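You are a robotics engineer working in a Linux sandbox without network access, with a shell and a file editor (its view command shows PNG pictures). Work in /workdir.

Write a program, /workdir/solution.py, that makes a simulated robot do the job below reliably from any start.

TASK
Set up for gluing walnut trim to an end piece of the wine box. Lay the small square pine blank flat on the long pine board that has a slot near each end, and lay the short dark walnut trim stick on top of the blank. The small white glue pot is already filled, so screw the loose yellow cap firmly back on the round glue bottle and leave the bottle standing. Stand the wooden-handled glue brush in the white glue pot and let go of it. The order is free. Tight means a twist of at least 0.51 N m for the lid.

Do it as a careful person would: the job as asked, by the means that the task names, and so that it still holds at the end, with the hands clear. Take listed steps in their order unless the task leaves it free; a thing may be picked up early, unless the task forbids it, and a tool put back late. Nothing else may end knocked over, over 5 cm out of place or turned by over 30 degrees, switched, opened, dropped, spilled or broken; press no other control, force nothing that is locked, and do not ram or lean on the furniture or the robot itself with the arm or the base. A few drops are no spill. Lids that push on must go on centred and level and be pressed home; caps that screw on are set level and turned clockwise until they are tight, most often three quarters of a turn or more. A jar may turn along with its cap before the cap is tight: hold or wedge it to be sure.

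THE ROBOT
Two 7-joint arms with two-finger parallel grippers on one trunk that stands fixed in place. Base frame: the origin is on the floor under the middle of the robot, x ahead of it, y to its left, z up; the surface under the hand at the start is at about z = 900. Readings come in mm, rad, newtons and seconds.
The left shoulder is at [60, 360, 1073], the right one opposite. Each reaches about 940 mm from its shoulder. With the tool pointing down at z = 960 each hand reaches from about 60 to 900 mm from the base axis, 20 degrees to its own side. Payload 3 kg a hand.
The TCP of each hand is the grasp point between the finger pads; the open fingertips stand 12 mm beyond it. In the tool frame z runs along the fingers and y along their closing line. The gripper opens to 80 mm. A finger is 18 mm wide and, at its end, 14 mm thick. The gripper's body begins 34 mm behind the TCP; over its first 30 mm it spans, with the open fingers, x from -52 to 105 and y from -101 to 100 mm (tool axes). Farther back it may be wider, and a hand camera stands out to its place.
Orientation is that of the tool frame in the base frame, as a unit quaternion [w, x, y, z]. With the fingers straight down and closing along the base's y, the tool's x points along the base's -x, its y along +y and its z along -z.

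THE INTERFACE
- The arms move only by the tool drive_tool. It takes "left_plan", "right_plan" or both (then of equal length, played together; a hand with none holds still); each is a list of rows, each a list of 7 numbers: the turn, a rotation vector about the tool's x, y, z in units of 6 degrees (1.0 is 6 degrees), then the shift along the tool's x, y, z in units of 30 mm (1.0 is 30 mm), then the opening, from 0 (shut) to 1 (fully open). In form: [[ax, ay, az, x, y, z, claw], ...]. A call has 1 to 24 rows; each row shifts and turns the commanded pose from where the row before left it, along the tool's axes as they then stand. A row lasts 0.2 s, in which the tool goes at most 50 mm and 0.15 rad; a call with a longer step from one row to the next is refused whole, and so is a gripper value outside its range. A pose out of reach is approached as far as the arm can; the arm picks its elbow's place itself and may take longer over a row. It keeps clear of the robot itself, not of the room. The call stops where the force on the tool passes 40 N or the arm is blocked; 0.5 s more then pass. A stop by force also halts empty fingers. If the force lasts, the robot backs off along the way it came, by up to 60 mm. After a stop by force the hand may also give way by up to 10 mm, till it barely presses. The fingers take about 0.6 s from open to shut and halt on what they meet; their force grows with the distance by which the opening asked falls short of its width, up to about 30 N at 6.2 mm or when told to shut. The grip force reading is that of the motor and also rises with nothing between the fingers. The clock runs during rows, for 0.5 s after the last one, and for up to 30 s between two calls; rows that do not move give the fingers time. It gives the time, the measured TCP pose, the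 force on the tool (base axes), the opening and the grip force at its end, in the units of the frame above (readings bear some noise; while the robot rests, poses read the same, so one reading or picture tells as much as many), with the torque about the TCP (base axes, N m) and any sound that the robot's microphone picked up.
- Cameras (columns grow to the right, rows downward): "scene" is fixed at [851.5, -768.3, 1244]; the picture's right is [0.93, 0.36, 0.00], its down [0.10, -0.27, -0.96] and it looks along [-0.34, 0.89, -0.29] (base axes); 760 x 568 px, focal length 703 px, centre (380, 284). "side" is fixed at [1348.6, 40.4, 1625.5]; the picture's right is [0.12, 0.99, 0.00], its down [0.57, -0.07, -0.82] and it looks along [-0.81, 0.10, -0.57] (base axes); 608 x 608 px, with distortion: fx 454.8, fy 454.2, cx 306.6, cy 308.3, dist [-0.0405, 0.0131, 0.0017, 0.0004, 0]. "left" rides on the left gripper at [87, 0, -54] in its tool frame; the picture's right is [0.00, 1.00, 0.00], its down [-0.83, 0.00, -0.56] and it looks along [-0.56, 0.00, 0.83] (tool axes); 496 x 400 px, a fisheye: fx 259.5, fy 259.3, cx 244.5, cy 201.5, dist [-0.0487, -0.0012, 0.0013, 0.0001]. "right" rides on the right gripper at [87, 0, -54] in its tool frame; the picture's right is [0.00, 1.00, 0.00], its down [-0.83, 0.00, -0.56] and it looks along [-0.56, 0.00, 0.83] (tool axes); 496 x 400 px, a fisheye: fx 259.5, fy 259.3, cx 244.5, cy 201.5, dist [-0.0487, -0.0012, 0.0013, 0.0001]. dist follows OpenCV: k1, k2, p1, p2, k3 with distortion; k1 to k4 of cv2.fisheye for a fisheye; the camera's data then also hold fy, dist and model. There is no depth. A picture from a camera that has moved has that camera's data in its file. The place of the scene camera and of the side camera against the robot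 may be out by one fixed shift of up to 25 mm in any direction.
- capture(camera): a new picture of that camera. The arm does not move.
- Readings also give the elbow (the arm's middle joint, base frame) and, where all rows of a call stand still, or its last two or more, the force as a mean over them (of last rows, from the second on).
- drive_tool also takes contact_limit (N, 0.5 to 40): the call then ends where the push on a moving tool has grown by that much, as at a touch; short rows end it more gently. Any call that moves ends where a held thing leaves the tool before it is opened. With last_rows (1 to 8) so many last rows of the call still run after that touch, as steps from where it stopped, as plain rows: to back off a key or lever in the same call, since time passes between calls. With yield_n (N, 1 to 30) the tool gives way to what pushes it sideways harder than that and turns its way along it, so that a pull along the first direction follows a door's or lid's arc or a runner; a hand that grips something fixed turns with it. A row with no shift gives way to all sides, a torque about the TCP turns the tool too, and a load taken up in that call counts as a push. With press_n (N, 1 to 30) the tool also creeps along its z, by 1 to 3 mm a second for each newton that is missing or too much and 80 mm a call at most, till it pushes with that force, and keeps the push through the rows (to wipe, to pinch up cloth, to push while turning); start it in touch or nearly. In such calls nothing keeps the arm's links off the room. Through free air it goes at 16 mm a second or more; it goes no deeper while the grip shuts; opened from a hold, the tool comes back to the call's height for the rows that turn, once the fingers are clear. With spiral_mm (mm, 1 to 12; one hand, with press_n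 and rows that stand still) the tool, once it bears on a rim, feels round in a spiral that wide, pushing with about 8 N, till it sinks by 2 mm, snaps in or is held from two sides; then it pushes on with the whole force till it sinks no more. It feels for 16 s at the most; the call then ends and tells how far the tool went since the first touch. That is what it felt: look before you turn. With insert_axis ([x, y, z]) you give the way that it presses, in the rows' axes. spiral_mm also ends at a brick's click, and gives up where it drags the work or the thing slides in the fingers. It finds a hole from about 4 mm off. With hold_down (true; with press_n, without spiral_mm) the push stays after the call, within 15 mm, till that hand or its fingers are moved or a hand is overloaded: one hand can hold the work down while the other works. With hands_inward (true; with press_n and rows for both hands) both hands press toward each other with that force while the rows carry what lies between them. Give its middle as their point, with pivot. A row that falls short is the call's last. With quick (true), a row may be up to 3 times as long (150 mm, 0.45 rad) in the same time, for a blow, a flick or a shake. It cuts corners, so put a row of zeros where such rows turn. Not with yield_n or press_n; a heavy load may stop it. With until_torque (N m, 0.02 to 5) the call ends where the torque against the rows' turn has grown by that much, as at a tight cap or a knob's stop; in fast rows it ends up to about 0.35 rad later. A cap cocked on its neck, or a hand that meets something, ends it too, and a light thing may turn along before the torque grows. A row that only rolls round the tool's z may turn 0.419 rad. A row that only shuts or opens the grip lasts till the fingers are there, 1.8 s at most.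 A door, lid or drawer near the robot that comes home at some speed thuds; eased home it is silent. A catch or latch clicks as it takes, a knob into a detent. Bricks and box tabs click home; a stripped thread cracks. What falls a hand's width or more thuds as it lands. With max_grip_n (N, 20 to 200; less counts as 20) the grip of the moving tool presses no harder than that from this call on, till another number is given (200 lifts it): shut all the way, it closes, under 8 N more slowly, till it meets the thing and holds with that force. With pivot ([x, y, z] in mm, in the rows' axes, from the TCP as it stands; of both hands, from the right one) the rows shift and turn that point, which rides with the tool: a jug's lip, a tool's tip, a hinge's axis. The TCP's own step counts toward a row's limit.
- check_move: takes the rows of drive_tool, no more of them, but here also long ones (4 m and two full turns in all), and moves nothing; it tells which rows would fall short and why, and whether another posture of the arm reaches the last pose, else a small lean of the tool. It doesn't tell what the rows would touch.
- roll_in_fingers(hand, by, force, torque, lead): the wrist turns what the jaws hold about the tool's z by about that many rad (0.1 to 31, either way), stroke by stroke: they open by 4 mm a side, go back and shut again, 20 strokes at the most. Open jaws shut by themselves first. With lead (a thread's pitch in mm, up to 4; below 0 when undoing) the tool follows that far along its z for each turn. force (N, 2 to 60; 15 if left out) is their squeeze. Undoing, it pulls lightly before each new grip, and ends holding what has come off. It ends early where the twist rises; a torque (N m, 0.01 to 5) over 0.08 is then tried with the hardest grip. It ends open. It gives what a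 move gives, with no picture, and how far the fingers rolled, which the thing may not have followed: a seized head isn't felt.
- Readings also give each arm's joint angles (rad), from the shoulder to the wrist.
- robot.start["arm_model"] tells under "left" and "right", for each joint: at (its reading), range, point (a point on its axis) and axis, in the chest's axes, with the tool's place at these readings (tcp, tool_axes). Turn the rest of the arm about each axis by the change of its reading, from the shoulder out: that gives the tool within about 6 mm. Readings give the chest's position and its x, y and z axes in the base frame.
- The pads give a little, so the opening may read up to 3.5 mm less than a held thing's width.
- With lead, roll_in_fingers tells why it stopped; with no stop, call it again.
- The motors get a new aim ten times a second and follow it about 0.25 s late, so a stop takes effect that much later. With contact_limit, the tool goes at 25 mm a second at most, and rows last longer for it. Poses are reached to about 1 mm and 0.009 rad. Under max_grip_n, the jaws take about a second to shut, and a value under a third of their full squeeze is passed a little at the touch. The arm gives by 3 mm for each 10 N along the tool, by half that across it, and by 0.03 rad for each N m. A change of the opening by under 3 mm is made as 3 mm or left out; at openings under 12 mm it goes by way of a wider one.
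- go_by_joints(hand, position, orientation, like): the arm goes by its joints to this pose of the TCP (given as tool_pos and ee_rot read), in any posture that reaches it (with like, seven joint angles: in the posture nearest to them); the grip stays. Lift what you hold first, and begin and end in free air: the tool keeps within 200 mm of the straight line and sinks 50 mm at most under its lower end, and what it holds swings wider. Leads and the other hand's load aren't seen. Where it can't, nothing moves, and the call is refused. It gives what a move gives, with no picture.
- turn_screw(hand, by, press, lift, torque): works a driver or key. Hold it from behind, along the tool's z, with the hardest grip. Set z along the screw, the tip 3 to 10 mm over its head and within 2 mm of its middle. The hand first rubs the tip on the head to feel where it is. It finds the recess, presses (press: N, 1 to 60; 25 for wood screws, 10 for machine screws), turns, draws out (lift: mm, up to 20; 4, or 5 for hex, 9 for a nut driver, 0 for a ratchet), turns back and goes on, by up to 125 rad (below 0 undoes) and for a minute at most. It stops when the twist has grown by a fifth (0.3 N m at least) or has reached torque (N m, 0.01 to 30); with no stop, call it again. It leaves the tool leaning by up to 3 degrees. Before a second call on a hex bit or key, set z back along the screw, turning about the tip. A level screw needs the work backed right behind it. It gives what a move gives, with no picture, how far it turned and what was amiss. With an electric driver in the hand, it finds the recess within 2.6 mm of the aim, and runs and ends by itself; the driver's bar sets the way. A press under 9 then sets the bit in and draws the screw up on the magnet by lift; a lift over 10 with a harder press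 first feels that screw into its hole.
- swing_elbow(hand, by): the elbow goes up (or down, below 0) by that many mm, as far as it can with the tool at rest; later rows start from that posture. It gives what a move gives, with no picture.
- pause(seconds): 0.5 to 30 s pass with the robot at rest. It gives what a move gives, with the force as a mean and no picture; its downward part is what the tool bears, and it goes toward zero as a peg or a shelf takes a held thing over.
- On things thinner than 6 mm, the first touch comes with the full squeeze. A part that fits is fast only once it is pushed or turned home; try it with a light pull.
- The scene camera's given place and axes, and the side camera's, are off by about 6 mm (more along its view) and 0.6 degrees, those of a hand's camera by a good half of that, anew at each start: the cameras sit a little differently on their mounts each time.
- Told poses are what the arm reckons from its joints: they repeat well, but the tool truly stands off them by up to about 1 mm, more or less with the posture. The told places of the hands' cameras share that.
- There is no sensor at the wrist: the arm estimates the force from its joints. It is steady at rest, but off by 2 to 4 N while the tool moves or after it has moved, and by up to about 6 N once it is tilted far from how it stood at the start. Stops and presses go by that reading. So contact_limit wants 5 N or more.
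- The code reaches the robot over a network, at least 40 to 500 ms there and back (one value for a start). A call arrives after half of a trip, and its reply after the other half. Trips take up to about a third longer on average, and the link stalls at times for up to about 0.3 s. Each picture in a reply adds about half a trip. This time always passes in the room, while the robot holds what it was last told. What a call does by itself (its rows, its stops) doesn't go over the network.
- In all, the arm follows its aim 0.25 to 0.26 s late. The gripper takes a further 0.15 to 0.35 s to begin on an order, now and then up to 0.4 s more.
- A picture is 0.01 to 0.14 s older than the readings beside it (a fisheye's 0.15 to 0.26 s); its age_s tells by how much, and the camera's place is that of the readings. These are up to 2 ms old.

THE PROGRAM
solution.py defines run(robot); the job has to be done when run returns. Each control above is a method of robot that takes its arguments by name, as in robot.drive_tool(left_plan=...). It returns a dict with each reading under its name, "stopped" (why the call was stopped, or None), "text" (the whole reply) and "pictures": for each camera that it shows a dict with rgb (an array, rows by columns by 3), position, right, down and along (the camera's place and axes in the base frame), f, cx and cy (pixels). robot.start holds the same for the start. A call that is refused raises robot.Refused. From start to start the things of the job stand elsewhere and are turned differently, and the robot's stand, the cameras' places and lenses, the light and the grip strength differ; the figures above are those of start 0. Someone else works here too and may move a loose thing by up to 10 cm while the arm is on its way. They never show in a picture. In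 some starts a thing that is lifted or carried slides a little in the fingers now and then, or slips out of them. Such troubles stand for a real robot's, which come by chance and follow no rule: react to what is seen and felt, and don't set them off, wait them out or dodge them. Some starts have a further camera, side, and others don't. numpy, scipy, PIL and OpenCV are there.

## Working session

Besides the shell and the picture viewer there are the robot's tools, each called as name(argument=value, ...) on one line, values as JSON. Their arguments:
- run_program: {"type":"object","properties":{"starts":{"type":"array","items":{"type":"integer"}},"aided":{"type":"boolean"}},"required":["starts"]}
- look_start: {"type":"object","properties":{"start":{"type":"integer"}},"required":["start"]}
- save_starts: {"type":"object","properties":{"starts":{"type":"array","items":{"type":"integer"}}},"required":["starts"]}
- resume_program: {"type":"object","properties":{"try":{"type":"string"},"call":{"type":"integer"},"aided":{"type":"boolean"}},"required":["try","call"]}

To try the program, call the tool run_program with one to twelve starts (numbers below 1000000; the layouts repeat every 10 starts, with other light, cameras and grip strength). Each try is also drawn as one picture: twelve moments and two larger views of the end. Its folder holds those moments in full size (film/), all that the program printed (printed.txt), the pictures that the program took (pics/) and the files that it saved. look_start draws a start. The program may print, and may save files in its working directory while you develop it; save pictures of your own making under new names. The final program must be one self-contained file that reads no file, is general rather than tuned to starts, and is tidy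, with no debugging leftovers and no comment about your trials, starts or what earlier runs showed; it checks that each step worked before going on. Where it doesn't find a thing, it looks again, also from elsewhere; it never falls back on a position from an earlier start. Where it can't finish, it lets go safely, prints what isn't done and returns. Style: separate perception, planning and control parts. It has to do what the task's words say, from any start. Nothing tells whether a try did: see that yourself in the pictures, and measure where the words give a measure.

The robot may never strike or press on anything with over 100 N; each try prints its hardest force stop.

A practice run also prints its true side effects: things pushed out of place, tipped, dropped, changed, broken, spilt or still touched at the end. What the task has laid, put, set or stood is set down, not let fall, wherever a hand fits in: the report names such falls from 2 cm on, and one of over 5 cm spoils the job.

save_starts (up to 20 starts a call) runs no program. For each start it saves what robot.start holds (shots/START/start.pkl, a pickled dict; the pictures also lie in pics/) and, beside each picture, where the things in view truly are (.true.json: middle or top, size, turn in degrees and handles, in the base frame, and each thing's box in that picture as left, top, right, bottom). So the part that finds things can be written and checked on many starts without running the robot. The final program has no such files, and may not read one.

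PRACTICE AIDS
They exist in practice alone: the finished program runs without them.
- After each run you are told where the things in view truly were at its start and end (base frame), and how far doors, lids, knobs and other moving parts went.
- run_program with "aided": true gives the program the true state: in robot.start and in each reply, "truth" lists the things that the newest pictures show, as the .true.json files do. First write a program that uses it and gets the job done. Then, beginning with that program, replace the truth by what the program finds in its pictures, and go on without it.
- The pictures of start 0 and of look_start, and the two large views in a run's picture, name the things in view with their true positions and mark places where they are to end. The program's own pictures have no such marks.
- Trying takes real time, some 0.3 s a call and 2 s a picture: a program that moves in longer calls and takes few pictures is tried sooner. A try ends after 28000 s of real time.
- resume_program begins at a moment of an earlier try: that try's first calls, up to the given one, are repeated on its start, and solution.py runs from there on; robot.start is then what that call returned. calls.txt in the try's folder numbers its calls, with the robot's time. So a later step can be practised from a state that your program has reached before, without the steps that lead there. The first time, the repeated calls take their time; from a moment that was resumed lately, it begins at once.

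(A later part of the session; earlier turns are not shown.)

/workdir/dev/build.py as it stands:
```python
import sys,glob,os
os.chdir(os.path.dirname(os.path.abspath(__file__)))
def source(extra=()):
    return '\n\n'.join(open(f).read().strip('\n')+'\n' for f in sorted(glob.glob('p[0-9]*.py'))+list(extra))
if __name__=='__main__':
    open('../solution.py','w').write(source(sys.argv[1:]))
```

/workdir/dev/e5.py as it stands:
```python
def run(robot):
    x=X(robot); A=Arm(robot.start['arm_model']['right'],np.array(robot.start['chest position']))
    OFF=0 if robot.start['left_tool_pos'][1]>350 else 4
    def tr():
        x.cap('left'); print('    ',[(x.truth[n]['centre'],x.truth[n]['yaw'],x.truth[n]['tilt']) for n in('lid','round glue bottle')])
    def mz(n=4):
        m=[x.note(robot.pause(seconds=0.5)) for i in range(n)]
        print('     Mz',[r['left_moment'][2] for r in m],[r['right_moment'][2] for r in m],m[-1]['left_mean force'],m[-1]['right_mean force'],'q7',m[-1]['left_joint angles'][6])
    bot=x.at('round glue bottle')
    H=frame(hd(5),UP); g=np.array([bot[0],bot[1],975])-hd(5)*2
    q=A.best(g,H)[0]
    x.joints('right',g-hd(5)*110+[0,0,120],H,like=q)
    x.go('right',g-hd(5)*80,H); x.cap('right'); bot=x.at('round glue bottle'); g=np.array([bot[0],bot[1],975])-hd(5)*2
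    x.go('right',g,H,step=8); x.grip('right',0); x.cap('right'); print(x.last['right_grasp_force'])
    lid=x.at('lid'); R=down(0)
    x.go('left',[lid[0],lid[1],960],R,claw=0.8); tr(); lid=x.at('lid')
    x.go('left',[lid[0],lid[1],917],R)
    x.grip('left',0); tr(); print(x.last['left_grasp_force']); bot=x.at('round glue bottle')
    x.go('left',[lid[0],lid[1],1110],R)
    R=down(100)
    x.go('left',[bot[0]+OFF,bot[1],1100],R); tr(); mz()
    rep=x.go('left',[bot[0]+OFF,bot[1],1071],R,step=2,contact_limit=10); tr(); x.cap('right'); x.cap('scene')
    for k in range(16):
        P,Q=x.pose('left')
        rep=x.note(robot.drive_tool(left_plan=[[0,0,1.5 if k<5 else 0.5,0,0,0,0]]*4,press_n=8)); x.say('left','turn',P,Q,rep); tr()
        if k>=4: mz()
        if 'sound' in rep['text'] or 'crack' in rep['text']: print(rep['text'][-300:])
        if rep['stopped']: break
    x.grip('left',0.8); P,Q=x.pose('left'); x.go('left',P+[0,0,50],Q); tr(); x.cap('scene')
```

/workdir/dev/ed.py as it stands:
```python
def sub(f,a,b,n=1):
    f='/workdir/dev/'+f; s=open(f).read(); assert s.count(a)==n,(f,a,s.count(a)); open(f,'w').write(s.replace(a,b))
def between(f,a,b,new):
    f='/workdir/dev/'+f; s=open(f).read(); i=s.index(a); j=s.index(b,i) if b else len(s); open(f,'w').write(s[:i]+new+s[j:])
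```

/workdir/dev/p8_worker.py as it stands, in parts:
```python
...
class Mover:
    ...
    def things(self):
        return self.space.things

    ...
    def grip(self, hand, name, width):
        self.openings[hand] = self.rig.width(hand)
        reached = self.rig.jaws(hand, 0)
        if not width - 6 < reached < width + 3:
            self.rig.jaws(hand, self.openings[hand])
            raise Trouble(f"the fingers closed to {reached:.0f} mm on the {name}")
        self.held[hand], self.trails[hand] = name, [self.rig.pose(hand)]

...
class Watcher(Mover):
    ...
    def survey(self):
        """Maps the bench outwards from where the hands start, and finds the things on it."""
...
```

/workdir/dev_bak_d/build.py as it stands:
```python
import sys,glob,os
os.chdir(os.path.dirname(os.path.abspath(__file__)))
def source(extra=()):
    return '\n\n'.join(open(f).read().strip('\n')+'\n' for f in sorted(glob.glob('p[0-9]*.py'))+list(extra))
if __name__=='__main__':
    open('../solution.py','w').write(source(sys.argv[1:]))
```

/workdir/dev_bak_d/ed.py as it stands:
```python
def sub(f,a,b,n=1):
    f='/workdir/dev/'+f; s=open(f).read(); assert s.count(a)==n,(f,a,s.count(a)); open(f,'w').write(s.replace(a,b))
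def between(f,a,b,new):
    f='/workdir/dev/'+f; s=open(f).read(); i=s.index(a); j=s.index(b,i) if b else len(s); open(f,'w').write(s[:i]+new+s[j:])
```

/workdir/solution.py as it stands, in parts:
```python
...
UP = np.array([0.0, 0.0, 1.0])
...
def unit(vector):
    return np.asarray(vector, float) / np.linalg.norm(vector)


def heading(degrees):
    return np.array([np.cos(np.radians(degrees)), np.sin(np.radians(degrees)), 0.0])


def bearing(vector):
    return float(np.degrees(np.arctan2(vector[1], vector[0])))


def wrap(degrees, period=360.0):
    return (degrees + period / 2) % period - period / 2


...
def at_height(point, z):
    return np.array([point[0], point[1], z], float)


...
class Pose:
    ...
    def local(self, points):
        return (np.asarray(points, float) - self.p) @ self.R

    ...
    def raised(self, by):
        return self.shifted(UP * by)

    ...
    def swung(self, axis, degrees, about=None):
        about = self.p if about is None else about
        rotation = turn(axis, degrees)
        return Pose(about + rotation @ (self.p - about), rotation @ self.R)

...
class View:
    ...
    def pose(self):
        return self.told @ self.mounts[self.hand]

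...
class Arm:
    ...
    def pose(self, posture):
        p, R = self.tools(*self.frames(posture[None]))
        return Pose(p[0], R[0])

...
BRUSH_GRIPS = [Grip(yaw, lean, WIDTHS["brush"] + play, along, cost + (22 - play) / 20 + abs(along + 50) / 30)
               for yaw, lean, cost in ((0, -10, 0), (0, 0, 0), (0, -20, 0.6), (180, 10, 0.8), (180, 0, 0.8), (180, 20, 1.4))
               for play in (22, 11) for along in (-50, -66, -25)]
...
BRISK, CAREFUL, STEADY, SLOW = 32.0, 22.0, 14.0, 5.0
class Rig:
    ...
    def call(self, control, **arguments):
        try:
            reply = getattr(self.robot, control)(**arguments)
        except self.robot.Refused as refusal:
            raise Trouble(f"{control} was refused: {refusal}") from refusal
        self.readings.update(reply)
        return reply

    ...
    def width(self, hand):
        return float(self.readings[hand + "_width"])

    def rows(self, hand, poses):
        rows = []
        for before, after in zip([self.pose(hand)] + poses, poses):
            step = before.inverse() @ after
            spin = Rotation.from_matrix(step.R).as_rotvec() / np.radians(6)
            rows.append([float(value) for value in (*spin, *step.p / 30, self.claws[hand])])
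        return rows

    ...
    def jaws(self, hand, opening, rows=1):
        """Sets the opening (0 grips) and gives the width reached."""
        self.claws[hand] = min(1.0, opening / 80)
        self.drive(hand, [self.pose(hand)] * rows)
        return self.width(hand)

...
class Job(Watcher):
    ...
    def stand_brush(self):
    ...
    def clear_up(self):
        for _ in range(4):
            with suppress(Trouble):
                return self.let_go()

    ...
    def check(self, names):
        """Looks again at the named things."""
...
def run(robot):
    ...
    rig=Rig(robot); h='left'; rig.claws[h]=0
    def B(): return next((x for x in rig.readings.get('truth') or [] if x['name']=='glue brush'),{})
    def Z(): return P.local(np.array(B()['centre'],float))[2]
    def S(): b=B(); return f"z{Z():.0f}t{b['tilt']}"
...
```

```bash
cd /workdir/dev; cat p5_plan.py; cat p4_body.py | head -60
```

```text
# ---------------------------------------------------------------- planning: free space and motions

HAND_HULL = np.array([[0, 62, -68, 48], [0, -62, -68, 48], [-8, 0, -68, 52], [90, 0, -60, 26],
                      [0, 34, -10, 30], [0, -34, -10, 30]], float)
NO_LOAD = np.zeros((0, 4))
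ROOMY, LEEWAY = 30.0, 3.0
KEY_STOPS = ("grip", "touch", "set", "end", "wound")


def distance_field(heights, cell, levels):
    """The distance to the nearest of some columns, over each cell at each level."""
    distances = np.full((len(levels), *heights.shape), 1000, np.float32)
    for first, level in enumerate(levels):
        across = cv2.distanceTransform((heights < level).astype(np.uint8), cv2.DIST_L2, cv2.DIST_MASK_PRECISE)
        for z, layer in zip(levels[first:], distances[first:]):
            np.minimum(layer, np.hypot(np.minimum(across, 1000) * cell, z - level), out=layer)
    return distances


class Space:
    """Distances to the bench, to its clutter and to the things of the job."""

    def __init__(self, bench=None, things=()):
        self.bench, self.things = bench, dict(things)
        if bench is not None:
            cells = bench.grid.points(BENCH)
            along = bench.front.local(cells)[..., 1]
            ends = along[bench.bare].min() + 10, along[bench.bare].max() - 10
            self.clutter = np.where((bench.depth(cells) > 25) & (along > ends[0]) & (along < ends[1]), bench.heights, BENCH)
            for thing in self.things.values():
                self.clutter[thing.distance(cells + UP * (thing.foot[2] - BENCH)) < 25] = BENCH
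            self.clutter = ndimage.grey_opening(self.clutter * (self.clutter > BENCH + 6), 3)
            parts, count = ndimage.label(self.clutter)
            sizes, marks = (np.bincount(each, minlength=count + 1)[parts] for each in (parts.ravel(), parts[~bench.plain]))
            self.clutter = ndimage.grey_dilation(self.clutter * (sizes > np.where(marks, 20, 400)), 3) + 3
            self.field = distance_field(self.clutter, bench.grid.cell, np.arange(BENCH + 5, TALLEST + 60, 10.0))

    @contextmanager
    def supposing(self, **things):
        """Lets plans be tried as if things stood elsewhere, or were gone."""
        known = self.things
        self.things = {name: thing for name, thing in (known | things).items() if thing is not None}
        try:
            yield
        finally:
            self.things = known

    def to_bench(self, points):
        if self.bench is None:
            return points[..., 2] - TALLEST + ROOMY
        above, before = points[..., 2] - BENCH, -self.bench.depth(points)
        outside = np.hypot(np.maximum(above, 0), np.maximum(before, 0))
        return np.minimum(outside + np.minimum(np.maximum(above, before), 0), points[..., 2] - 745)

    def to_clutter(self, points):
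        if self.bench is None:
            return np.full(points.shape[:-1], np.inf)
        index = np.moveaxis(self.bench.grid.index(points), -1, 0)
        level = (points[..., 2] - BENCH - 5) / 10
        above = np.maximum(level - len(self.field) + 1, 0) * 10
        return ndimage.map_coordinates(self.field, [level, *index], order=1, mode="nearest") - 5 + above

    def room(self, points, radii, touching=()):
        """The least gap between balls and anything that stands on the bench."""
        gaps = self.to_clutter(points)
        for name, thing in self.things.items():
            if name not in touching:
                gaps = np.minimum(gaps, thing.distance(points))
        return (gaps - radii).min(-1)


@dataclass(frozen=True)
class Balls:
    """An obstacle of rows (x, y, z, radius)."""
    rows: np.ndarray

    def distance(self, points):
        return (np.linalg.norm(points[..., None, :] - self.rows[:, :3], axis=-1) - self.rows[:, 3]).min(-1)


@dataclass(frozen=True)
class Stop:
    """A pose that the tool goes to in a straight line, with this opening, this load and these contacts allowed."""
    pose: Pose
    opening: float = 80.0
    touching: tuple = ()
    load: np.ndarray = field(default_factory=lambda: NO_LOAD)


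@dataclass(frozen=True)
class Plan:
    """One way of doing a step. `draft` gives its named stops from the things' places as then known, or None.

    `detours` are further arguments for the draft, each with its cost, that change only the way between the key stops."""
    hand: str
    draft: partial
    cost: float = 0.0
    detours: tuple = ()
    stops: dict = None
    postures: dict = None

    def __getitem__(self, name):
        return self.stops[name].pose


def placed(balls, places, axes):
    return balls[:, :3] @ axes.transpose(0, 2, 1) + places[:, None]


def stacked(poses):
    return np.array([pose.p for pose in poses]), np.array([pose.R for pose in poses])


class Planner:
    """Tries plans against the arms' reach and the space, and finds routes between postures."""

    def __init__(self, arms):
        self.arms, self.space = arms, Space()
        self.random = np.random.default_rng(0)

    def body(self, hand, posture):
        """The whole arm as balls."""
        arm = self.arms[hand]
        frames = arm.frames(posture[None])
        centres = np.vstack([arm.link_centres(*frames)[0], placed(HAND_HULL, *arm.tools(*frames))[0]])
        return np.column_stack([centres, np.concatenate([arm.balls[:, 3], HAND_HULL[:, 3]])])

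    def tool_room(self, places, axes, stop):
        """For each pose, the gap of the hand and its load to the things, and the hand's gap to the bench."""
        hand = hand_balls(stop.opening)
        balls = np.vstack([hand, stop.load])
        points = placed(balls, places, axes)
        to_bench = (self.space.to_bench(points[:, :len(hand)]) - hand[:, 3]).min(1)
        return self.space.room(points, balls[:, 3], stop.touching), to_bench

    def arm_room(self, hand, postures, others):
        """For each posture, the arm's spare gap to the space, to its own base and to the balls `others`."""
        arm = self.arms[hand]
        frames = arm.frames(postures)
        centres, radii = arm.link_centres(*frames), arm.balls[:, 3]
        upper, lower, wrist = arm.links >= 2, arm.links >= 3, arm.links >= 5
        room = np.minimum(self.space.room(centres[:, upper], radii[upper]),
                          (self.space.to_bench(centres[:, lower]) - radii[lower]).min(1))
        hull = placed(HAND_HULL, *arm.tools(*frames))

        def apart(mine, theirs, their_radii):
            points = np.hstack([centres[:, mine], hull])
            gaps = np.linalg.norm(points[:, :, None] - theirs[..., None, :, :], axis=-1) - their_radii
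            return (gaps.min(2) - np.concatenate([radii[mine], HAND_HULL[:, 3]])).min(1)

        others = np.vstack([others, STAND])
        own = apart(wrist, centres[:, ~lower], radii[~lower])
        return np.minimum(room - 12, np.minimum(apart(lower, others[:, :3], others[:, 3]), own) - 22)

    def trace(self, plan, leeway):
        """The plan's poses, the index of each stop among them and the hand's least gap; None if it collides."""
        stops = list(plan.stops.values())
        poses, marks, least = [], [], np.inf
        for before, stop in zip([None] + stops, stops):
            leg = before.pose.line_to(stop.pose, 30, 12) if before else [stop.pose]
            room, to_bench = self.tool_room(*stacked(poses[-1:] + leg), stop)
            if min(room.min(), to_bench.min()) < -leeway:
                return None
            poses, least = poses + leg, min(least, room.min())
            marks.append(len(poses) - 1)
        return poses, marks, least

    def follow(self, hand, traced, posture, others, anew):
        """The traced plans that the arm can follow, each with its best postures."""
        arm = self.arms[hand]
        leeway, rounds, miss, jump = (0.0, 3, 3, 0.6) if anew else (LEEWAY, 6, 10, 1.3)
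        length = max(len(poses) for _, poses, *_ in traced)
        tracks = [stacked(poses + poses[-1:] * (length - len(poses))) for _, poses, *_ in traced]
        places, axes = (np.array(part) for part in zip(*tracks))
        seeds = [arm.postures(poses[0]) if anew else posture[None] for _, poses, *_ in traced]
        seeds = [each[np.argsort(-arm.slack(each))[:24]] for each in seeds]
        owner = np.repeat(np.arange(len(traced)), [len(each) for each in seeds])
        ways = np.vstack(seeds)[:, None]
        rooms = np.array([least for *_, least in traced])[owner]
        for step in range(length):
            now, error = arm.solve(places[owner, step], axes[owner, step], ways[:, -1], rounds)
            good = (error < miss) & (arm.slack(now) > SLACK - leeway / 40) & (np.abs(now - ways[:, -1]).max(1) < jump)
            owner, rooms, ways = owner[good], rooms[good], np.hstack([ways, now[:, None]])[good]
            if len(owner) and (step % 2 == 0 or step == length - 1):
                rooms = np.minimum(rooms, self.arm_room(hand, ways[:, -1], others) + 3 * leeway)
                owner, rooms, ways = (each[rooms > -leeway] for each in (owner, rooms, ways))
        whirl = np.abs(np.diff(ways, axis=1)).max((1, 2), initial=0.3) - 0.3
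        costs = (0.25 * np.abs(ways[:, 1] - posture).max(1) + 0.15 * np.abs(ways[:, 1, 2]) + 4 * whirl
                 + 5 * np.maximum(0.4 - arm.slack(ways[:, 1:]).min(1), 0) + 3 * np.maximum(1 - rooms / ROOMY, 0) ** 2)
        plans = []
        for index in np.unique(owner):
            plan, _, marks, _ = traced[index]
            best = np.flatnonzero(owner == index)[costs[owner == index].argmin()]
            plans.append(replace(plan, cost=plan.cost + costs[best], postures=dict(zip(plan.stops, ways[best, 1:][marks]))))
        return plans

    def attains(self, hand, stop, others):
        """Whether any posture puts the tool at a stop without a collision."""
        postures = self.arms[hand].postures(stop.pose)
        return (len(postures) > 0 and np.min(self.tool_room(*stacked([stop.pose]), stop)) >= 0
                and self.arm_room(hand, postures, others).max() > 0)

    def promising(self, plans, bodies):
        """Yields drafted plans, the cheapest first, leaving out those with a key stop that cannot be attained."""
        known, order = {}, itertools.count()

        def attained(hand, stop):
            key = hand, stop.opening, stop.pose.p.round().tobytes(), stop.pose.R.round(2).tobytes()
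            if key not in known:
                known[key] = self.attains(hand, stop, bodies[other(hand)])
            return known[key]

        queue = sorted((plan.cost, next(order), plan) for plan in plans)
        while queue:
            plan = heapq.heappop(queue)[2]
            stops = plan.draft()
            if stops and all(attained(plan.hand, stops[name]) for name in KEY_STOPS if name in stops):
                for arguments, cost in plan.detours:
                    detour = Plan(plan.hand, partial(plan.draft, *arguments), plan.cost + cost)
                    heapq.heappush(queue, (detour.cost, next(order), detour))
                yield replace(plan, stops=stops)

    def feasible(self, plans, postures, bodies):
        """Yields the plans that work from some posture, the better ones first."""
        traces = ((plan, self.trace(plan, 0.0)) for plan in itertools.islice(self.promising(plans, bodies), 1200))
        traced = itertools.islice(((plan, *trace) for plan, trace in traces if trace), 400)
        good = []
        while batch := list(itertools.islice(traced, 25)):
            for hand in HANDS:
                own = [entry for entry in batch if entry[0].hand == hand]
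                good += self.follow(hand, own, postures[hand], bodies[other(hand)], True) if own else []
            good.sort(key=lambda plan: plan.cost)
            while good and good[0].cost < batch[-1][0].cost + 2.2:
                yield good.pop(0)
        yield from good

    def passable(self, hand, stops, posture, others):
        """Whether the arm can go through these stops from its posture; under way, it gets some leeway."""
        plan = Plan(hand, None, stops=stops)
        trace = self.trace(plan, LEEWAY)
        return bool(trace and self.follow(hand, [(plan, *trace)], posture, others, False))

    def route(self, hand, start, goal, stop, others):
        """Postures to pass on the way from start to goal, keeping well clear of everything."""
        arm = self.arms[hand]

        def gaps(postures):
            room, to_bench = self.tool_room(*arm.tools(*arm.frames(postures)), replace(stop, touching=()))
            return np.minimum(np.minimum(room, to_bench), self.arm_room(hand, postures, others) + 12)

        ends = gaps(np.array([start, goal]))

        def clear(a, b):
            line = np.linspace(a, b, int(np.abs(b - a).max() / 0.09) + 2)
            allowed = [gap - 3 + 60 * np.abs(line - end).max(1) for gap, end in zip(ends, (start, goal))]
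            return (gaps(line) > np.minimum(np.minimum(*allowed), ROOMY + 10)).all()

        if clear(start, goal):
            return [goal]
        vias = self.random.normal(start + self.random.random((300, 1)) * (goal - start), [0.4, 0.3, 0.4, 0.3, 0.9, 0.4, 1.0])
        vias = np.clip(vias - [0, 0.25, 0, 0, 0, 0, 0], arm.low + SLACK, arm.high - SLACK)
        vias = sorted(vias[gaps(vias) > 2 * ROOMY], key=lambda via: np.linalg.norm(via - start) + np.linalg.norm(via - goal))
        outward, inward = [], []
        for via in vias[:80]:
            out, back = clear(start, via), clear(via, goal)
            if out and back:
                return [via, goal]
            outward, inward = outward + [via] * int(out), inward + [via] * int(back)
        for first, second in itertools.product(outward[:10], inward[:10]):
            if clear(first, second):
                return [first, second, goal]
        return None
# ---------------------------------------------------------------- planning: the robot's body

def box_skin(low, high, spacing):
    """Points all over the faces of a box."""
    ticks = [np.linspace(a, b, int(np.ceil((b - a) / spacing)) + 1) for a, b in zip(low, high)]
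    points = np.array(list(itertools.product(*ticks)))
    return points[((points == low) | (points == high)).any(1)]


def with_radius(points, radius):
    return np.column_stack([points, np.full(len(points), float(radius))])


PALM = with_radius(np.vstack([
    box_skin([-20, -100, -50], [20, 100, -34], 22), box_skin([-30, -100, -100], [30, 100, -62], 30),
    box_skin([-52, -20, -82], [-32, 20, -46], 22), box_skin([80, -13, -76], [106, 13, -44], 16),
    box_skin([-22, -88, -150], [22, 88, -120], 45), np.linspace([30, 0, -90], [80, 0, -62], 4)]), 2)
FINGER = np.vstack([box_skin([-9, 0, -8], [9, 14, 12], 10), corners([-10, 8, -30], [10, 26, -20])])
SLACK = 0.15


def hand_balls(opening):
    """The gripper as balls (x, y, z, radius) in the tool frame."""
    finger = FINGER + [0, opening / 2, 0]
    return np.vstack([PALM, with_radius(finger, 0), with_radius(finger * [1, -1, 1], 0)])


def angle_about(axis, start, end):
    """The turn about an axis that brings one direction nearest to another."""
    return np.arctan2(np.cross(start, end) @ axis, (start * end).sum(-1) - (start @ axis) * (end @ axis))


def two_turns(outer, inner, start, end, side):
    """The turns about two crossed axes that bring one direction to another; `side` picks one of the two pairs."""
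    kept = (end @ outer)[..., None] * outer + (start @ inner)[..., None] * inner
    spare = (start ** 2).sum(-1) - (kept ** 2).sum(-1)
    middle = kept + (side * np.sqrt(np.where(spare > 0, spare, np.nan)))[..., None] * np.cross(outer, inner)
    return angle_about(outer, middle, end), angle_about(inner, start, middle)


class Arm:
    """Kinematics of one arm, for many postures at once, and its links as balls."""

    def __init__(self, model, chest):
        self.at = np.array(model["at"])
        self.low, self.high = np.array(model["range"]).T
        self.points = chest.carry(model["point"])
        self.axes = np.array([chest.R @ unit(axis) for axis in model["axis"]])
        self.tool = chest @ Pose(np.array(model["tcp"]), Rotation.from_matrix(np.array(model["tool_axes"]).T).as_matrix())
        self.skews = np.array([np.cross(np.eye(3), axis) for axis in self.axes])
        self.shoulder = self.points[0]
        self.links, self.balls = self.link_balls()

    def link_balls(self):
        shoulder, _, upper, elbow, wrist, _, flange = self.points
        _, pitch, _, bend, twist, flex, _ = self.axes
        fore = twist * np.sign(twist @ (wrist - elbow))
        flex = flex * -np.sign(shoulder[1])
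        back = -self.tool.R[:, 2]
        rods = [(0, shoulder - 330 * UP, shoulder - 120 * UP, 78),
```

```bash
cd /workdir/dev
cat > e10.py <<'E'
import time as _tm
class Again(Exception): pass
def run(robot):
    job=Job(robot); rig=job.rig; job.survey(); t0=_tm.time()
    rng=np.random.default_rng(int(abs(robot.start['left_tool_pos'][0])*10)); S={}
    out=open('samples.txt','w')
    def B(): return next((x for x in rig.readings.get('truth') or [] if x['name']=='glue brush'),{})
    ways=job.ways.brush_standings
    job.ways.brush_standings=lambda:[replace(p,cost=p.cost+S['jit'][(p.draft.args[1].lean,p.draft.args[1].along,p.draft.args[1].yaw)]+rng.uniform(0,1)) for p in ways()]
    take=job.take
    def taken(name,plans):
        p=take(name,plans); S['plan']=p; S['src']=B().get('tilt'); return p
    job.take=taken
    td=rig.touch_down
    def touch(h,pose,*fl):
        P=pose.raised(60); a=unit(at_height(P.R[:,2],0)); b=np.cross(UP,a); rows=[];rhs=[]
        for ang in (-2.5,2.5):
            rig.move(h,P.swung(a,ang),SLOW,0.6); rig.call('pause',seconds=.5)
            w=Rotation.from_matrix(rig.pose(h).R@pose.R.T).as_rotvec(); d=np.degrees(np.cross(w,UP))
            n=heading(B()['yaw']+90); rows.append([n@a,n@b]); rhs.append(-n@d)
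        u,s=np.linalg.lstsq(np.array(rows),np.array(rhs),rcond=None)[0]
        S.update(u=u,s=s,want=rng.uniform(-1.5,1.5),gap=rng.choice([0.4,1.2]),a=a,b=b)
        Q=pose.swung(b,S['want']-u); rig.move(h,Q.raised(55),SLOW,1)
        f=td(h,Q,*fl); S.update(Q=Q,f=f,pose=pose); return f
    rig.touch_down=touch
    mv=rig.move
    def move(h,goal,*a,**k):
        if S.get('f') is not None and S['f']<=9:
            goal=S['Q'].raised(S.pop('f')+S['gap'])
            S['z']=goal.p[2]-S['gap']
        return mv(h,goal,*a,**k)
    rig.move=move
    eo=rig.ease_open
    def ease(h):
        P=rig.pose(h); w=Rotation.from_matrix(P.R@S['pose'].R.T).as_rotvec(); d=np.degrees(np.cross(w,UP)); loc=P.local(np.array(B()['centre'],float)); w0=rig.width(h)
        eo(h); rig.call('pause',seconds=1); g=S['plan'].draft.args[1]; t=B()['tilt']
        res='ok' if abs(t-90)<2 else ('away' if (np.array(B()['centre'])-P.p)@S['a']>P.R@loc@S['a'] else 'palm')
        print(h[0],g.yaw,g.lean,g.along,S['src'],'nat %.2f %.2f'%(S['u'],S['s']),'rel %.2f %.2f gap %.1f'%(S['u']+d@S['a'],S['s']+d@S['b'],P.p[2]-S['z']),'loc %.0f %.0f %.0f'%tuple(loc),'w',w0,res,'r %.0f'%np.linalg.norm((P.p-job.arms[h].shoulder)[:2]),'rad %.0f'%wrap(bearing(S['a'])-bearing(P.p-job.arms[h].shoulder)),file=out,flush=True)
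        if res=='ok': rig.jaws(h,0); raise Again()
    rig.ease_open=ease
    for n in range(14):
        if _tm.time()-t0>1900: break
        S['jit']={(g.lean,g.along,g.yaw):rng.uniform(0,1.2) for g in BRUSH_GRIPS}
        try:
            if job.things['brush'].name!='brush' or 'brush' in job.missing: print('lost',job.things['brush'].name,B()); break
            job.stand_brush()
        except Again: job.clear_up()
        except Trouble as e:
            print(n,e,B().get('tilt')); S.pop('f',None); job.clear_up()
            try: job.check(('pot','brush'))
            except Trouble as e: print(e)
E
python3 - <<'E'
from ed import *
sub('p8_worker.py','if not width - 6 < reached < width + 3:','if abs(reached - width) > 6:')
E
python3 build.py e10.py; python3 -m py_compile ../solution.py
```

```text
(no output)
```

run_program(starts=[60,61,63,64,65,66,67,68,69,72], aided=true)

```text
start 60: the program ran to its end; ended at 2088 s after 1408 calls; force stops 0; side effects: none; picture: runs/041_start60/film.png
truly, at the start (base frame, mm): square pine blank middle [559.0, -42.0, 909.0], turned -20.0 degrees; pine board face top [781.0, -35.0, 918.0], turned 57.0 degrees; short walnut trim middle [670.0, -288.0, 905.0], turned 34.0 degrees; round glue bottle middle [518.0, 108.0, 984.0], turned -6.0 degrees; glue brush middle [499.0, 424.0, 905.0], turned 88.0 degrees; glue pot top [748.0, 516.0, 904.0], turned 82.0 degrees; slotted pine board middle [781.0, -35.0, 909.0], turned 57.0 degrees; lid middle [650.0, 238.0, 910.0], turned -90.0 degrees
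truly, at the end (base frame, mm): square pine blank middle [559.0, -42.0, 909.0], turned -20.0 degrees; pine board face top [781.0, -35.0, 918.0], turned 57.0 degrees; short walnut trim middle [670.0, -288.0, 905.0], turned 34.0 degrees; round glue bottle middle [518.0, 108.0, 984.0], turned -6.0 degrees; glue brush middle [581.0, 378.0, 905.0], turned 63.0 degrees; glue pot top [748.0, 516.0, 904.0], turned 82.0 degrees; black stand middle [3120.0, -1841.0, 457.0], turned -90.0 degrees; lid middle [650.0, 238.0, 910.0], turned -90.0 degrees; sanding block middle [810.0, 403.0, 915.0], turned 0.0 degrees; glue pot middle [748.0, 516.0, 920.0], turned 82.0 degrees
truly, parts that move: sliding box lid slides from 0 (shut) to 330 (open) mm: 0 at the start, 0 to 0 on the way, 0 at the end; sanding disc turns from 0 (shut) to 360 (open) degrees: 0 at the start, 0 to 0 on the way, 0 at the end; sander switch turns from -22 (shut) to 22 (open) degrees: -22 at the start, -22 to -22 on the way, -22 at the end

start 61: the program ran to its end; ended at 1395 s after 693 calls; force stops 0; side effects: none; picture: runs/041_start61/film.png
truly, at the start (base frame, mm): square pine blank middle [281.0, -214.0, 909.0], turned -7.0 degrees; pine board face top [480.0, -312.0, 918.0], turned -90.0 degrees; short walnut trim middle [403.0, -412.0, 905.0], turned 87.0 degrees; round glue bottle middle [449.0, 71.0, 984.0], turned -163.0 degrees; glue brush middle [346.0, 291.0, 905.0], turned 89.0 degrees; glue pot top [778.0, 21.0, 904.0], turned -145.0 degrees; black stand middle [2870.0, -2191.0, 457.0], turned -90.0 degrees; sanding disc middle [703.0, 190.0, 1025.0], turned to 0.0 degrees (shut 0.0, open 360.0); sanding block middle [560.0, 143.0, 915.0], turned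 0.0 degrees; slotted pine board middle [480.0, -312.0, 909.0], turned -90.0 degrees; sliding box lid middle [745.0, -363.0, 1000.0], slid to 0.0 (shut 0.0, open 330.0); sander switch middle [775.0, 107.0, 988.0], turned to -22.0 degrees (shut -22.0, open 22.0); lid middle [400.0, -22.0, 910.0], turned -90.0 degrees; pine wine box middle [745.0, -350.0, 956.0], turned -90.0 degrees; beech joining wafer middle [527.0, -536.0, 906.0], turned -87.0 degrees; beech joining wafer middle [555.0, -536.0, 906.0], turned -92.0 degrees
truly, at the end (base frame, mm): square pine blank middle [281.0, -214.0, 909.0], turned -7.0 degrees; pine board face top [480.0, -312.0, 918.0], turned -90.0 degrees; short walnut trim middle [403.0, -412.0, 905.0], turned 87.0 degrees; round glue bottle middle [449.0, 71.0, 984.0], turned -163.0 degrees; glue brush middle [730.0, -41.0, 905.0], turned 7.0 degrees; glue pot top [778.0, 21.0, 904.0], turned -145.0 degrees; tape measure middle [730.0, -80.0, 933.0], turned -20.0 degrees; wine bottle middle [900.0, -70.0, 1050.0], turned -80.0 degrees; sander switch middle [775.0, 107.0, 988.0], turned to -22.0 degrees (shut -22.0, open 22.0); glue pot middle [778.0, 21.0, 920.0], turned -145.0 degrees; sliding box lid middle [745.0, -363.0, 1000.0], slid to 0.0 (shut 0.0, open 330.0); pine wine box middle [745.0, -350.0, 956.0], turned -90.0 degrees; sanding disc middle [703.0, 190.0, 1025.0], turned to 0.0 degrees (shut 0.0, open 360.0); sanding block middle [560.0, 143.0, 915.0], turned 0.0 degrees; slotted pine board middle [480.0, -312.0, 909.0], turned -90.0 degrees; lid middle [400.0, -22.0, 910.0], turned -90.0 degrees
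truly, parts that move: sanding disc turns from 0 (shut) to 360 (open) degrees: 0 at the start, 0 to 0 on the way, 0 at the end; sliding box lid slides from 0 (shut) to 330 (open) mm: 0 at the start, 0 to 0 on the way, 0 at the end; sander switch turns from -22 (shut) to 22 (open) degrees: -22 at the start, -22 to -22 on the way, -22 at the end
0 the brush is not where it was 0
2 the left hand was stopped: stopped in row 5 (left hand): the held thing left the tool; the commanded pose is now the measured one 0
4 there is no room to work 180
5 there is no room to work 180
6 there is no room to work 180
7 there is no room to work 180
8 there is no room to work 180
9 there is no room to work 180
10 there is no room to work 180

start 63: the program ran to its end; ended at 1152 s after 724 calls; force stops 0; side effects: none; picture: runs/041_start63/film.png
truly, at the start (base frame, mm): square pine blank middle [600.0, -40.0, 909.0], turned 2.0 degrees; pine board face top [791.0, 84.0, 918.0], turned -85.0 degrees; short walnut trim middle [604.0, -165.0, 905.0], turned 72.0 degrees; round glue bottle middle [566.0, 95.0, 984.0], turned -54.0 degrees; glue brush middle [707.0, 435.0, 905.0], turned -10.0 degrees; glue pot top [836.0, 331.0, 904.0], turned 149.0 degrees; black stand middle [3170.0, -1791.0, 457.0], turned -90.0 degrees; lid middle [700.0, 300.0, 910.0], turned -90.0 degrees
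truly, at the end (base frame, mm): square pine blank middle [600.0, -40.0, 909.0], turned 2.0 degrees; pine board face top [791.0, 84.0, 918.0], turned -85.0 degrees; short walnut trim middle [604.0, -165.0, 905.0], turned 72.0 degrees; round glue bottle middle [566.0, 95.0, 984.0], turned -54.0 degrees; glue brush middle [791.0, 297.0, 941.0], turned 44.0 degrees; glue pot top [836.0, 331.0, 904.0], turned 149.0 degrees
truly, parts that move: sliding box lid slides from 0 (shut) to 330 (open) mm: 0 at the start, 0 to 0 on the way, 0 at the end; sanding disc turns from 0 (shut) to 360 (open) degrees: 0 at the start, 0 to 0 on the way, 0 at the end; sander switch turns from -22 (shut) to 22 (open) degrees: -22 at the start, -22 to -22 on the way, -22 at the end
3 the left hand was stopped: stopped in row 3 (left hand): the held thing left the tool; the commanded pose is now the measured one 0
lost brush {'name': 'glue brush', 'centre': [791.0, 297.0, 941.0], 'size': [160.0, 19.0, 11.0], 'yaw': 44.0, 'tilt': 167, 'foot_top_z': [918.0, 964.0]}

start 64: the program ran to its end; ended at 2300 s after 1439 calls; force stops 0; side effects: none; picture: runs/041_start64/film.png
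truly, at the start (base frame, mm): square pine blank middle [498.0, -54.0, 909.0], turned -59.0 degrees; pine board face top [655.0, -40.0, 918.0], turned -88.0 degrees; short walnut trim middle [474.0, -242.0, 905.0], turned -148.0 degrees; round glue bottle middle [626.0, 336.0, 984.0], turned 39.0 degrees; glue brush middle [492.0, 334.0, 905.0], turned -107.0 degrees; glue pot top [753.0, 210.0, 904.0], turned -163.0 degrees; black stand middle [3070.0, -1841.0, 457.0], turned -90.0 degrees; slotted pine board middle [655.0, -40.0, 909.0], turned -88.0 degrees; lid middle [600.0, 226.0, 910.0], turned -90.0 degrees; beech joining wafer middle [727.0, -288.0, 906.0], turned -87.0 degrees; beech joining wafer middle [755.0, -288.0, 906.0], turned -92.0 degrees; sliding box lid middle [945.0, -13.0, 1000.0], slid to 0.0 (shut 0.0, open 330.0); beech joining wafer middle [783.0, -288.0, 906.0], turned -86.0 degrees
truly, at the end (base frame, mm): square pine blank middle [498.0, -54.0, 909.0], turned -59.0 degrees; pine board face top [655.0, -40.0, 918.0], turned -88.0 degrees; short walnut trim middle [474.0, -242.0, 905.0], turned -148.0 degrees; round glue bottle middle [626.0, 336.0, 984.0], turned 39.0 degrees; glue brush middle [567.0, -366.0, 909.0], turned 134.0 degrees; glue pot top [753.0, 211.0, 904.0], turned -163.0 degrees; beech joining wafer middle [727.0, -350.0, 906.0], turned -94.0 degrees; beech joining wafer middle [755.0, -350.0, 906.0], turned -85.0 degrees; beech joining wafer middle [727.0, -288.0, 906.0], turned -87.0 degrees; shallow steel tray middle [755.0, -319.0, 907.0], turned -90.0 degrees; beech joining wafer middle [783.0, -350.0, 906.0], turned -93.0 degrees; beech joining wafer middle [755.0, -288.0, 906.0], turned -92.0 degrees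; beech joining wafer middle [783.0, -288.0, 906.0], turned -86.0 degrees; walnut strip middle [908.0, -586.0, 905.0], turned -87.0 degrees
truly, parts that move: sliding box lid slides from 0 (shut) to 330 (open) mm: 0 at the start, 0 to 0 on the way, 0 at the end; sanding disc turns from 0 (shut) to 360 (open) degrees: 0 at the start, 0 to 0 on the way, 0 at the end; sander switch turns from -22 (shut) to 22 (open) degrees: -22 at the start, -22 to -22 on the way, -22 at the end
6 the brush is not where it was 90

start 65: the program ran to its end; ended at 1173 s after 724 calls; force stops 0; side effects: none; picture: runs/041_start65/film.png
truly, at the start (base frame, mm): square pine blank middle [568.0, -99.0, 909.0], turned 174.0 degrees; pine board face top [740.0, -134.0, 918.0], turned 110.0 degrees; short walnut trim middle [526.0, -318.0, 905.0], turned -70.0 degrees; round glue bottle middle [533.0, 49.0, 984.0], turned 11.0 degrees; glue brush middle [593.0, 303.0, 905.0], turned 6.0 degrees; glue pot top [760.0, 164.0, 904.0], turned 13.0 degrees; black stand middle [3120.0, -1841.0, 457.0], turned -90.0 degrees; lid middle [650.0, 123.0, 910.0], turned -90.0 degrees; glue pot middle [760.0, 164.0, 920.0], turned 13.0 degrees; sanding block middle [810.0, 288.0, 915.0], turned 0.0 degrees
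truly, at the end (base frame, mm): square pine blank middle [568.0, -99.0, 909.0], turned 174.0 degrees; pine board face top [740.0, -134.0, 918.0], turned 110.0 degrees; short walnut trim middle [526.0, -318.0, 905.0], turned -70.0 degrees; round glue bottle middle [533.0, 49.0, 984.0], turned 11.0 degrees; glue brush middle [756.0, 165.0, 985.0], turned 110.0 degrees; glue pot top [757.0, 164.0, 904.0], turned 13.0 degrees; black stand middle [3120.0, -1841.0, 457.0], turned -90.0 degrees; glue pot middle [757.0, 164.0, 920.0], turned 13.0 degrees; lid middle [648.0, 123.0, 910.0], turned -89.0 degrees; sanding block middle [810.0, 288.0, 915.0], turned 0.0 degrees; tape measure middle [980.0, 270.0, 933.0], turned -20.0 degrees; sliding box lid middle [995.0, -13.0, 1000.0], slid to 0.0 (shut 0.0, open 330.0); pine wine box middle [995.0, 0.0, 956.0], turned -90.0 degrees; slotted pine board middle [740.0, -134.0, 909.0], turned 110.0 degrees; sander switch middle [1025.0, 457.0, 988.0], turned to -22.0 degrees (shut -22.0, open 22.0); wine bottle middle [1150.0, 280.0, 1050.0], turned -80.0 degrees
truly, parts that move: sanding disc turns from 0 (shut) to 360 (open) degrees: 0 at the start, 0 to 0 on the way, 0 at the end; sander switch turns from -22 (shut) to 22 (open) degrees: -22 at the start, -22 to -22 on the way, -22 at the end; sliding box lid slides from 0 (shut) to 330 (open) mm: 0 at the start, 0 to 0 on the way, 0 at the end
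1 the left hand was stopped: stopped in row 7 (left hand): the held thing left the tool; the commanded pose is now the measured one 178
5 the left hand was stopped: stopped in row 5 (left hand): the held thing left the tool; the commanded pose is now the measured one 172
lost upright brush {'name': 'glue brush', 'centre': [756.0, 165.0, 985.0], 'size': [160.0, 19.0, 11.0], 'yaw': 110.0, 'tilt': 92, 'foot_top_z': [904.0, 1065.0]}

start 66: the program ran to its end; ended at 1067 s after 673 calls; force stops 0; side effects: none; picture: runs/041_start66/film.png
truly, at the start (base frame, mm): square pine blank middle [525.0, 74.0, 909.0], turned 58.0 degrees; pine board face top [739.0, 35.0, 918.0], turned -90.0 degrees; short walnut trim middle [500.0, -111.0, 905.0], turned -53.0 degrees; round glue bottle middle [574.0, 303.0, 984.0], turned -99.0 degrees; glue brush middle [658.0, 548.0, 905.0], turned 87.0 degrees; glue pot top [761.0, 368.0, 904.0], turned 100.0 degrees; lid middle [650.0, 302.0, 910.0], turned -90.0 degrees
truly, at the end (base frame, mm): square pine blank middle [525.0, 74.0, 909.0], turned 58.0 degrees; pine board face top [739.0, 35.0, 918.0], turned -90.0 degrees; short walnut trim middle [500.0, -111.0, 905.0], turned -53.0 degrees; round glue bottle middle [574.0, 303.0, 984.0], turned -99.0 degrees; glue brush middle [767.0, 362.0, 985.0], turned -88.0 degrees; glue pot top [767.0, 364.0, 904.0], turned 98.0 degrees; black stand middle [3120.0, -1791.0, 457.0], turned -90.0 degrees; glue pot middle [767.0, 364.0, 920.0], turned 98.0 degrees; sanding block middle [810.0, 467.0, 915.0], turned 0.0 degrees; lid middle [650.0, 302.0, 910.0], turned -90.0 degrees; sanding disc middle [953.0, 590.0, 1025.0], turned to 0.0 degrees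 (shut 0.0, open 360.0); tape measure middle [980.0, 320.0, 933.0], turned -20.0 degrees; sander switch middle [1025.0, 507.0, 988.0], turned to -22.0 degrees (shut -22.0, open 22.0); wine bottle middle [1150.0, 330.0, 1050.0], turned -80.0 degrees; slotted pine board middle [739.0, 35.0, 909.0], turned -90.0 degrees; sliding box lid middle [995.0, 37.0, 1000.0], slid to 0.0 (shut 0.0, open 330.0)
truly, parts that move: sanding disc turns from 0 (shut) to 360 (open) degrees: 0 at the start, 0 to 0 on the way, 0 at the end; sander switch turns from -22 (shut) to 22 (open) degrees: -22 at the start, -22 to -22 on the way, -22 at the end; sliding box lid slides from 0 (shut) to 330 (open) mm: 0 at the start, 0 to 0 on the way, 0 at the end
0 the brush is not where it was 0
1 the left hand was stopped: stopped in row 3 (left hand): the held thing left the tool; the commanded pose is now the measured one 0
3 the way on is blocked 0
5 the left hand was stopped: stopped in row 4 (left hand): the held thing left the tool; the commanded pose is now the measured one 0
lost upright brush {'name': 'glue brush', 'centre': [767.0, 362.0, 985.0], 'size': [160.0, 19.0, 11.0], 'yaw': -88.0, 'tilt': 92, 'foot_top_z': [904.0, 1065.0]}

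start 67: the program ran to its end; ended at 1872 s after 1274 calls; force stops 0; side effects: none; picture: runs/041_start67/film.png
truly, at the start (base frame, mm): square pine blank middle [544.0, -4.0, 909.0], turned -15.0 degrees; pine board face top [781.0, -9.0, 918.0], turned 113.0 degrees; short walnut trim middle [522.0, -118.0, 905.0], turned -167.0 degrees; round glue bottle middle [556.0, 124.0, 984.0], turned -17.0 degrees; glue brush middle [689.0, 435.0, 905.0], turned 122.0 degrees; glue pot top [733.0, 272.0, 904.0], turned -94.0 degrees; lid middle [650.0, 246.0, 910.0], turned -90.0 degrees; glue pot middle [733.0, 272.0, 920.0], turned -94.0 degrees; sanding block middle [810.0, 411.0, 915.0], turned 0.0 degrees; slotted pine board middle [781.0, -9.0, 909.0], turned 113.0 degrees; beech joining wafer middle [777.0, -268.0, 906.0], turned -87.0 degrees; beech joining wafer middle [805.0, -268.0, 906.0], turned -92.0 degrees; beech joining wafer middle [777.0, -330.0, 906.0], turned -94.0 degrees; shallow steel tray middle [805.0, -299.0, 907.0], turned -90.0 degrees
truly, at the end (base frame, mm): square pine blank middle [544.0, -4.0, 909.0], turned -15.0 degrees; pine board face top [781.0, -9.0, 918.0], turned 113.0 degrees; short walnut trim middle [522.0, -118.0, 905.0], turned -167.0 degrees; round glue bottle middle [556.0, 124.0, 984.0], turned -17.0 degrees; glue brush middle [743.0, 30.0, 923.0], turned 119.0 degrees; glue pot top [738.0, 269.0, 904.0], turned -92.0 degrees; black stand middle [3120.0, -1791.0, 457.0], turned -90.0 degrees; slotted pine board middle [781.0, -9.0, 909.0], turned 113.0 degrees; sliding box lid middle [995.0, 37.0, 1000.0], slid to 0.0 (shut 0.0, open 330.0); pine wine box middle [995.0, 50.0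, 956.0], turned -90.0 degrees; lid middle [650.0, 246.0, 910.0], turned -90.0 degrees; glue pot middle [738.0, 269.0, 920.0], turned -92.0 degrees; beech joining wafer middle [777.0, -268.0, 906.0], turned -87.0 degrees; beech joining wafer middle [805.0, -268.0, 906.0], turned -92.0 degrees; beech joining wafer middle [833.0, -268.0, 906.0], turned -86.0 degrees; shallow steel tray middle [805.0, -299.0, 907.0], turned -90.0 degrees
truly, parts that move: sliding box lid slides from 0 (shut) to 330 (open) mm: 0 at the start, 0 to 0 on the way, 0 at the end; sanding disc turns from 0 (shut) to 360 (open) degrees: 0 at the start, 0 to 0 on the way, 0 at the end; sander switch turns from -22 (shut) to 22 (open) degrees: -22 at the start, -22 to -22 on the way, -22 at the end
3 the brush does not come down on the pot's floor 90
9 the brush is not where it was 151
11 the brush does not come down on the pot's floor 90
13 the brush is not where it was 180

start 68: the program ran to its end; ended at 2270 s after 1351 calls; force stops 0; side effects: none; picture: runs/041_start68/film.png
truly, at the start (base frame, mm): square pine blank middle [472.0, -192.0, 909.0], turned 100.0 degrees; pine board face top [760.0, -157.0, 918.0], turned 100.0 degrees; short walnut trim middle [601.0, -282.0, 905.0], turned 120.0 degrees; round glue bottle middle [601.0, -62.0, 984.0], turned -69.0 degrees; glue brush middle [494.0, 113.0, 905.0], turned 13.0 degrees; glue pot top [570.0, 238.0, 904.0], turned 14.0 degrees; black stand middle [3070.0, -1891.0, 457.0], turned -90.0 degrees; glue pot middle [570.0, 238.0, 920.0], turned 14.0 degrees; lid middle [634.0, 110.0, 910.0], turned -90.0 degrees; sanding block middle [794.0, 275.0, 915.0], turned 0.0 degrees; sanding disc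 middle [903.0, 490.0, 1025.0], turned to 0.0 degrees (shut 0.0, open 360.0); beech joining wafer middle [761.0, -404.0, 906.0], turned -87.0 degrees; tape measure middle [930.0, 220.0, 933.0], turned -20.0 degrees; beech joining wafer middle [789.0, -404.0, 906.0], turned -92.0 degrees; beech joining wafer middle [761.0, -466.0, 906.0], turned -94.0 degrees; shallow steel tray middle [789.0, -435.0, 907.0], turned -90.0 degrees
truly, at the end (base frame, mm): square pine blank middle [472.0, -192.0, 909.0], turned 100.0 degrees; pine board face top [760.0, -157.0, 918.0], turned 100.0 degrees; short walnut trim middle [601.0, -282.0, 905.0], turned 120.0 degrees; round glue bottle middle [601.0, -62.0, 984.0], turned -69.0 degrees; glue brush middle [505.0, 115.0, 905.0], turned 54.0 degrees; glue pot top [570.0, 238.0, 904.0], turned 15.0 degrees; black stand middle [3070.0, -1891.0, 457.0], turned -90.0 degrees; lid middle [634.0, 110.0, 910.0], turned -90.0 degrees; glue pot middle [570.0, 238.0, 920.0], turned 15.0 degrees; slotted pine board middle [760.0, -157.0, 909.0], turned 100.0 degrees; sanding block middle [794.0, 275.0, 915.0], turned 0.0 degrees
truly, parts that move: sanding disc turns from 0 (shut) to 360 (open) degrees: 0 at the start, 0 to 0 on the way, 0 at the end; sander switch turns from -22 (shut) to 22 (open) degrees: -22 at the start, -22 to -22 on the way, -22 at the end; sliding box lid slides from 0 (shut) to 330 (open) mm: 0 at the start, 0 to 0 on the way, 0 at the end
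10 the brush is not where it was 27

start 69: the program ran to its end; ended at 1753 s after 1133 calls; force stops 0; side effects: none; picture: runs/041_start69/film.png
truly, at the start (base frame, mm): square pine blank middle [562.0, -133.0, 909.0], turned -131.0 degrees; pine board face top [730.0, -171.0, 918.0], turned -90.0 degrees; short walnut trim middle [614.0, -311.0, 905.0], turned -35.0 degrees; round glue bottle middle [556.0, 52.0, 984.0], turned 144.0 degrees; glue brush middle [583.0, 371.0, 905.0], turned -30.0 degrees; glue pot top [841.0, -43.0, 904.0], turned 61.0 degrees; lid middle [650.0, 119.0, 910.0], turned -90.0 degrees; sanding block middle [810.0, 284.0, 915.0], turned 0.0 degrees; slotted pine board middle [730.0, -171.0, 909.0], turned -90.0 degrees; beech joining wafer middle [777.0, -395.0, 906.0], turned -87.0 degrees
truly, at the end (base frame, mm): square pine blank middle [562.0, -133.0, 909.0], turned -131.0 degrees; pine board face top [730.0, -171.0, 918.0], turned -90.0 degrees; short walnut trim middle [614.0, -311.0, 905.0], turned -35.0 degrees; round glue bottle middle [556.0, 52.0, 984.0], turned 144.0 degrees; glue brush middle [887.0, 10.0, 933.0], turned -128.0 degrees; glue pot top [841.0, -43.0, 904.0], turned 61.0 degrees; black stand middle [3120.0, -1841.0, 457.0], turned -90.0 degrees
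truly, parts that move: sanding disc turns from 0 (shut) to 360 (open) degrees: 0 at the start, 0 to 0 on the way, 0 at the end; sander switch turns from -22 (shut) to 22 (open) degrees: -22 at the start, -22 to -22 on the way, -22 at the end; sliding box lid slides from 0 (shut) to 330 (open) mm: 0 at the start, 0 to 0 on the way, 0 at the end
3 the brush is not where it was 0
lost brush {'name': 'glue brush', 'centre': [887.0, 10.0, 933.0], 'size': [160.0, 19.0, 11.0], 'yaw': -128.0, 'tilt': 160, 'foot_top_z': [900.0, 966.0]}

start 72: the program ran to its end; ended at 1809 s after 1085 calls; force stops 0; side effects: none; picture: runs/041_start72/film.png
truly, at the start (base frame, mm): square pine blank middle [314.0, 429.0, 909.0], turned 45.0 degrees; pine board face top [501.0, 622.0, 918.0], turned 155.0 degrees; short walnut trim middle [437.0, 334.0, 905.0], turned -59.0 degrees; round glue bottle middle [124.0, 584.0, 984.0], turned -134.0 degrees; glue brush middle [86.0, 817.0, 905.0], turned 113.0 degrees; glue pot top [362.0, 895.0, 904.0], turned 124.0 degrees; black stand middle [3507.0, 906.0, 457.0], turned -45.0 degrees; slotted pine board middle [501.0, 622.0, 909.0], turned 155.0 degrees; sliding box lid middle [713.0, 695.0, 1000.0], slid to 0.0 (shut 0.0, open 330.0); beech joining wafer middle [681.0, 418.0, 906.0], turned -42.0 degrees; beech joining wafer middle [701.0, 438.0, 906.0], turned -47.0 degrees; beech joining wafer middle [720.0, 458.0, 906.0], turned -41.0 degrees; pine wine box middle [703.0, 704.0, 956.0], turned -45.0 degrees; shallow steel tray middle [722.0, 416.0, 907.0], turned -45.0 degrees; beech joining wafer middle [725.0, 374.0, 906.0], turned -49.0 degrees; beech joining wafer middle [744.0, 394.0, 906.0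], turned -40.0 degrees
truly, at the end (base frame, mm): square pine blank middle [314.0, 429.0, 909.0], turned 45.0 degrees; pine board face top [501.0, 622.0, 918.0], turned 155.0 degrees; short walnut trim middle [437.0, 334.0, 905.0], turned -59.0 degrees; round glue bottle middle [124.0, 584.0, 984.0], turned -134.0 degrees; glue brush middle [369.0, 831.0, 909.0], turned 50.0 degrees; glue pot top [362.0, 895.0, 904.0], turned 124.0 degrees; glue pot middle [362.0, 895.0, 920.0], turned 124.0 degrees; lid middle [227.0, 692.0, 910.0], turned -45.0 degrees; sanding block middle [224.0, 921.0, 915.0], turned 45.0 degrees; tape measure middle [502.0, 884.0, 933.0], turned 25.0 degrees; sanding disc middle [292.0, 1056.0, 1025.0], turned to 0.0 degrees (shut 0.0, open 360.0); sander switch middle [401.0, 1048.0, 988.0], turned to -22.0 degrees (shut -22.0, open 22.0); slotted pine board middle [501.0, 622.0, 909.0], turned 155.0 degrees; wine bottle middle [615.0, 1011.0, 1050.0], turned -35.0 degrees; sliding box lid middle [713.0, 695.0, 1000.0], slid to 0.0 (shut 0.0, open 330.0); pine wine box middle [703.0, 704.0, 956.0], turned -45.0 degrees
truly, parts that move: sliding box lid slides from 0 (shut) to 330 (open) mm: 0 at the start, 0 to 0 on the way, 0 at the end; sanding disc turns from 0 (shut) to 360 (open) degrees: 0 at the start, 0 to 0 on the way, 0 at the end; sander switch turns from -22 (shut) to 22 (open) degrees: -22 at the start, -22 to -22 on the way, -22 at the end
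1 the left hand was stopped: stopped in row 9 (left hand): the held thing left the tool; the commanded pose is now the measured one 0
3 the left hand was stopped: stopped in row 3 (left hand): the held thing left the tool; the commanded pose is now the measured one 0
4 the left hand was stopped: stopped in row 3 (left hand): the held thing left the tool; the commanded pose is now the measured one 0
8 the brush is not where it was 90
```

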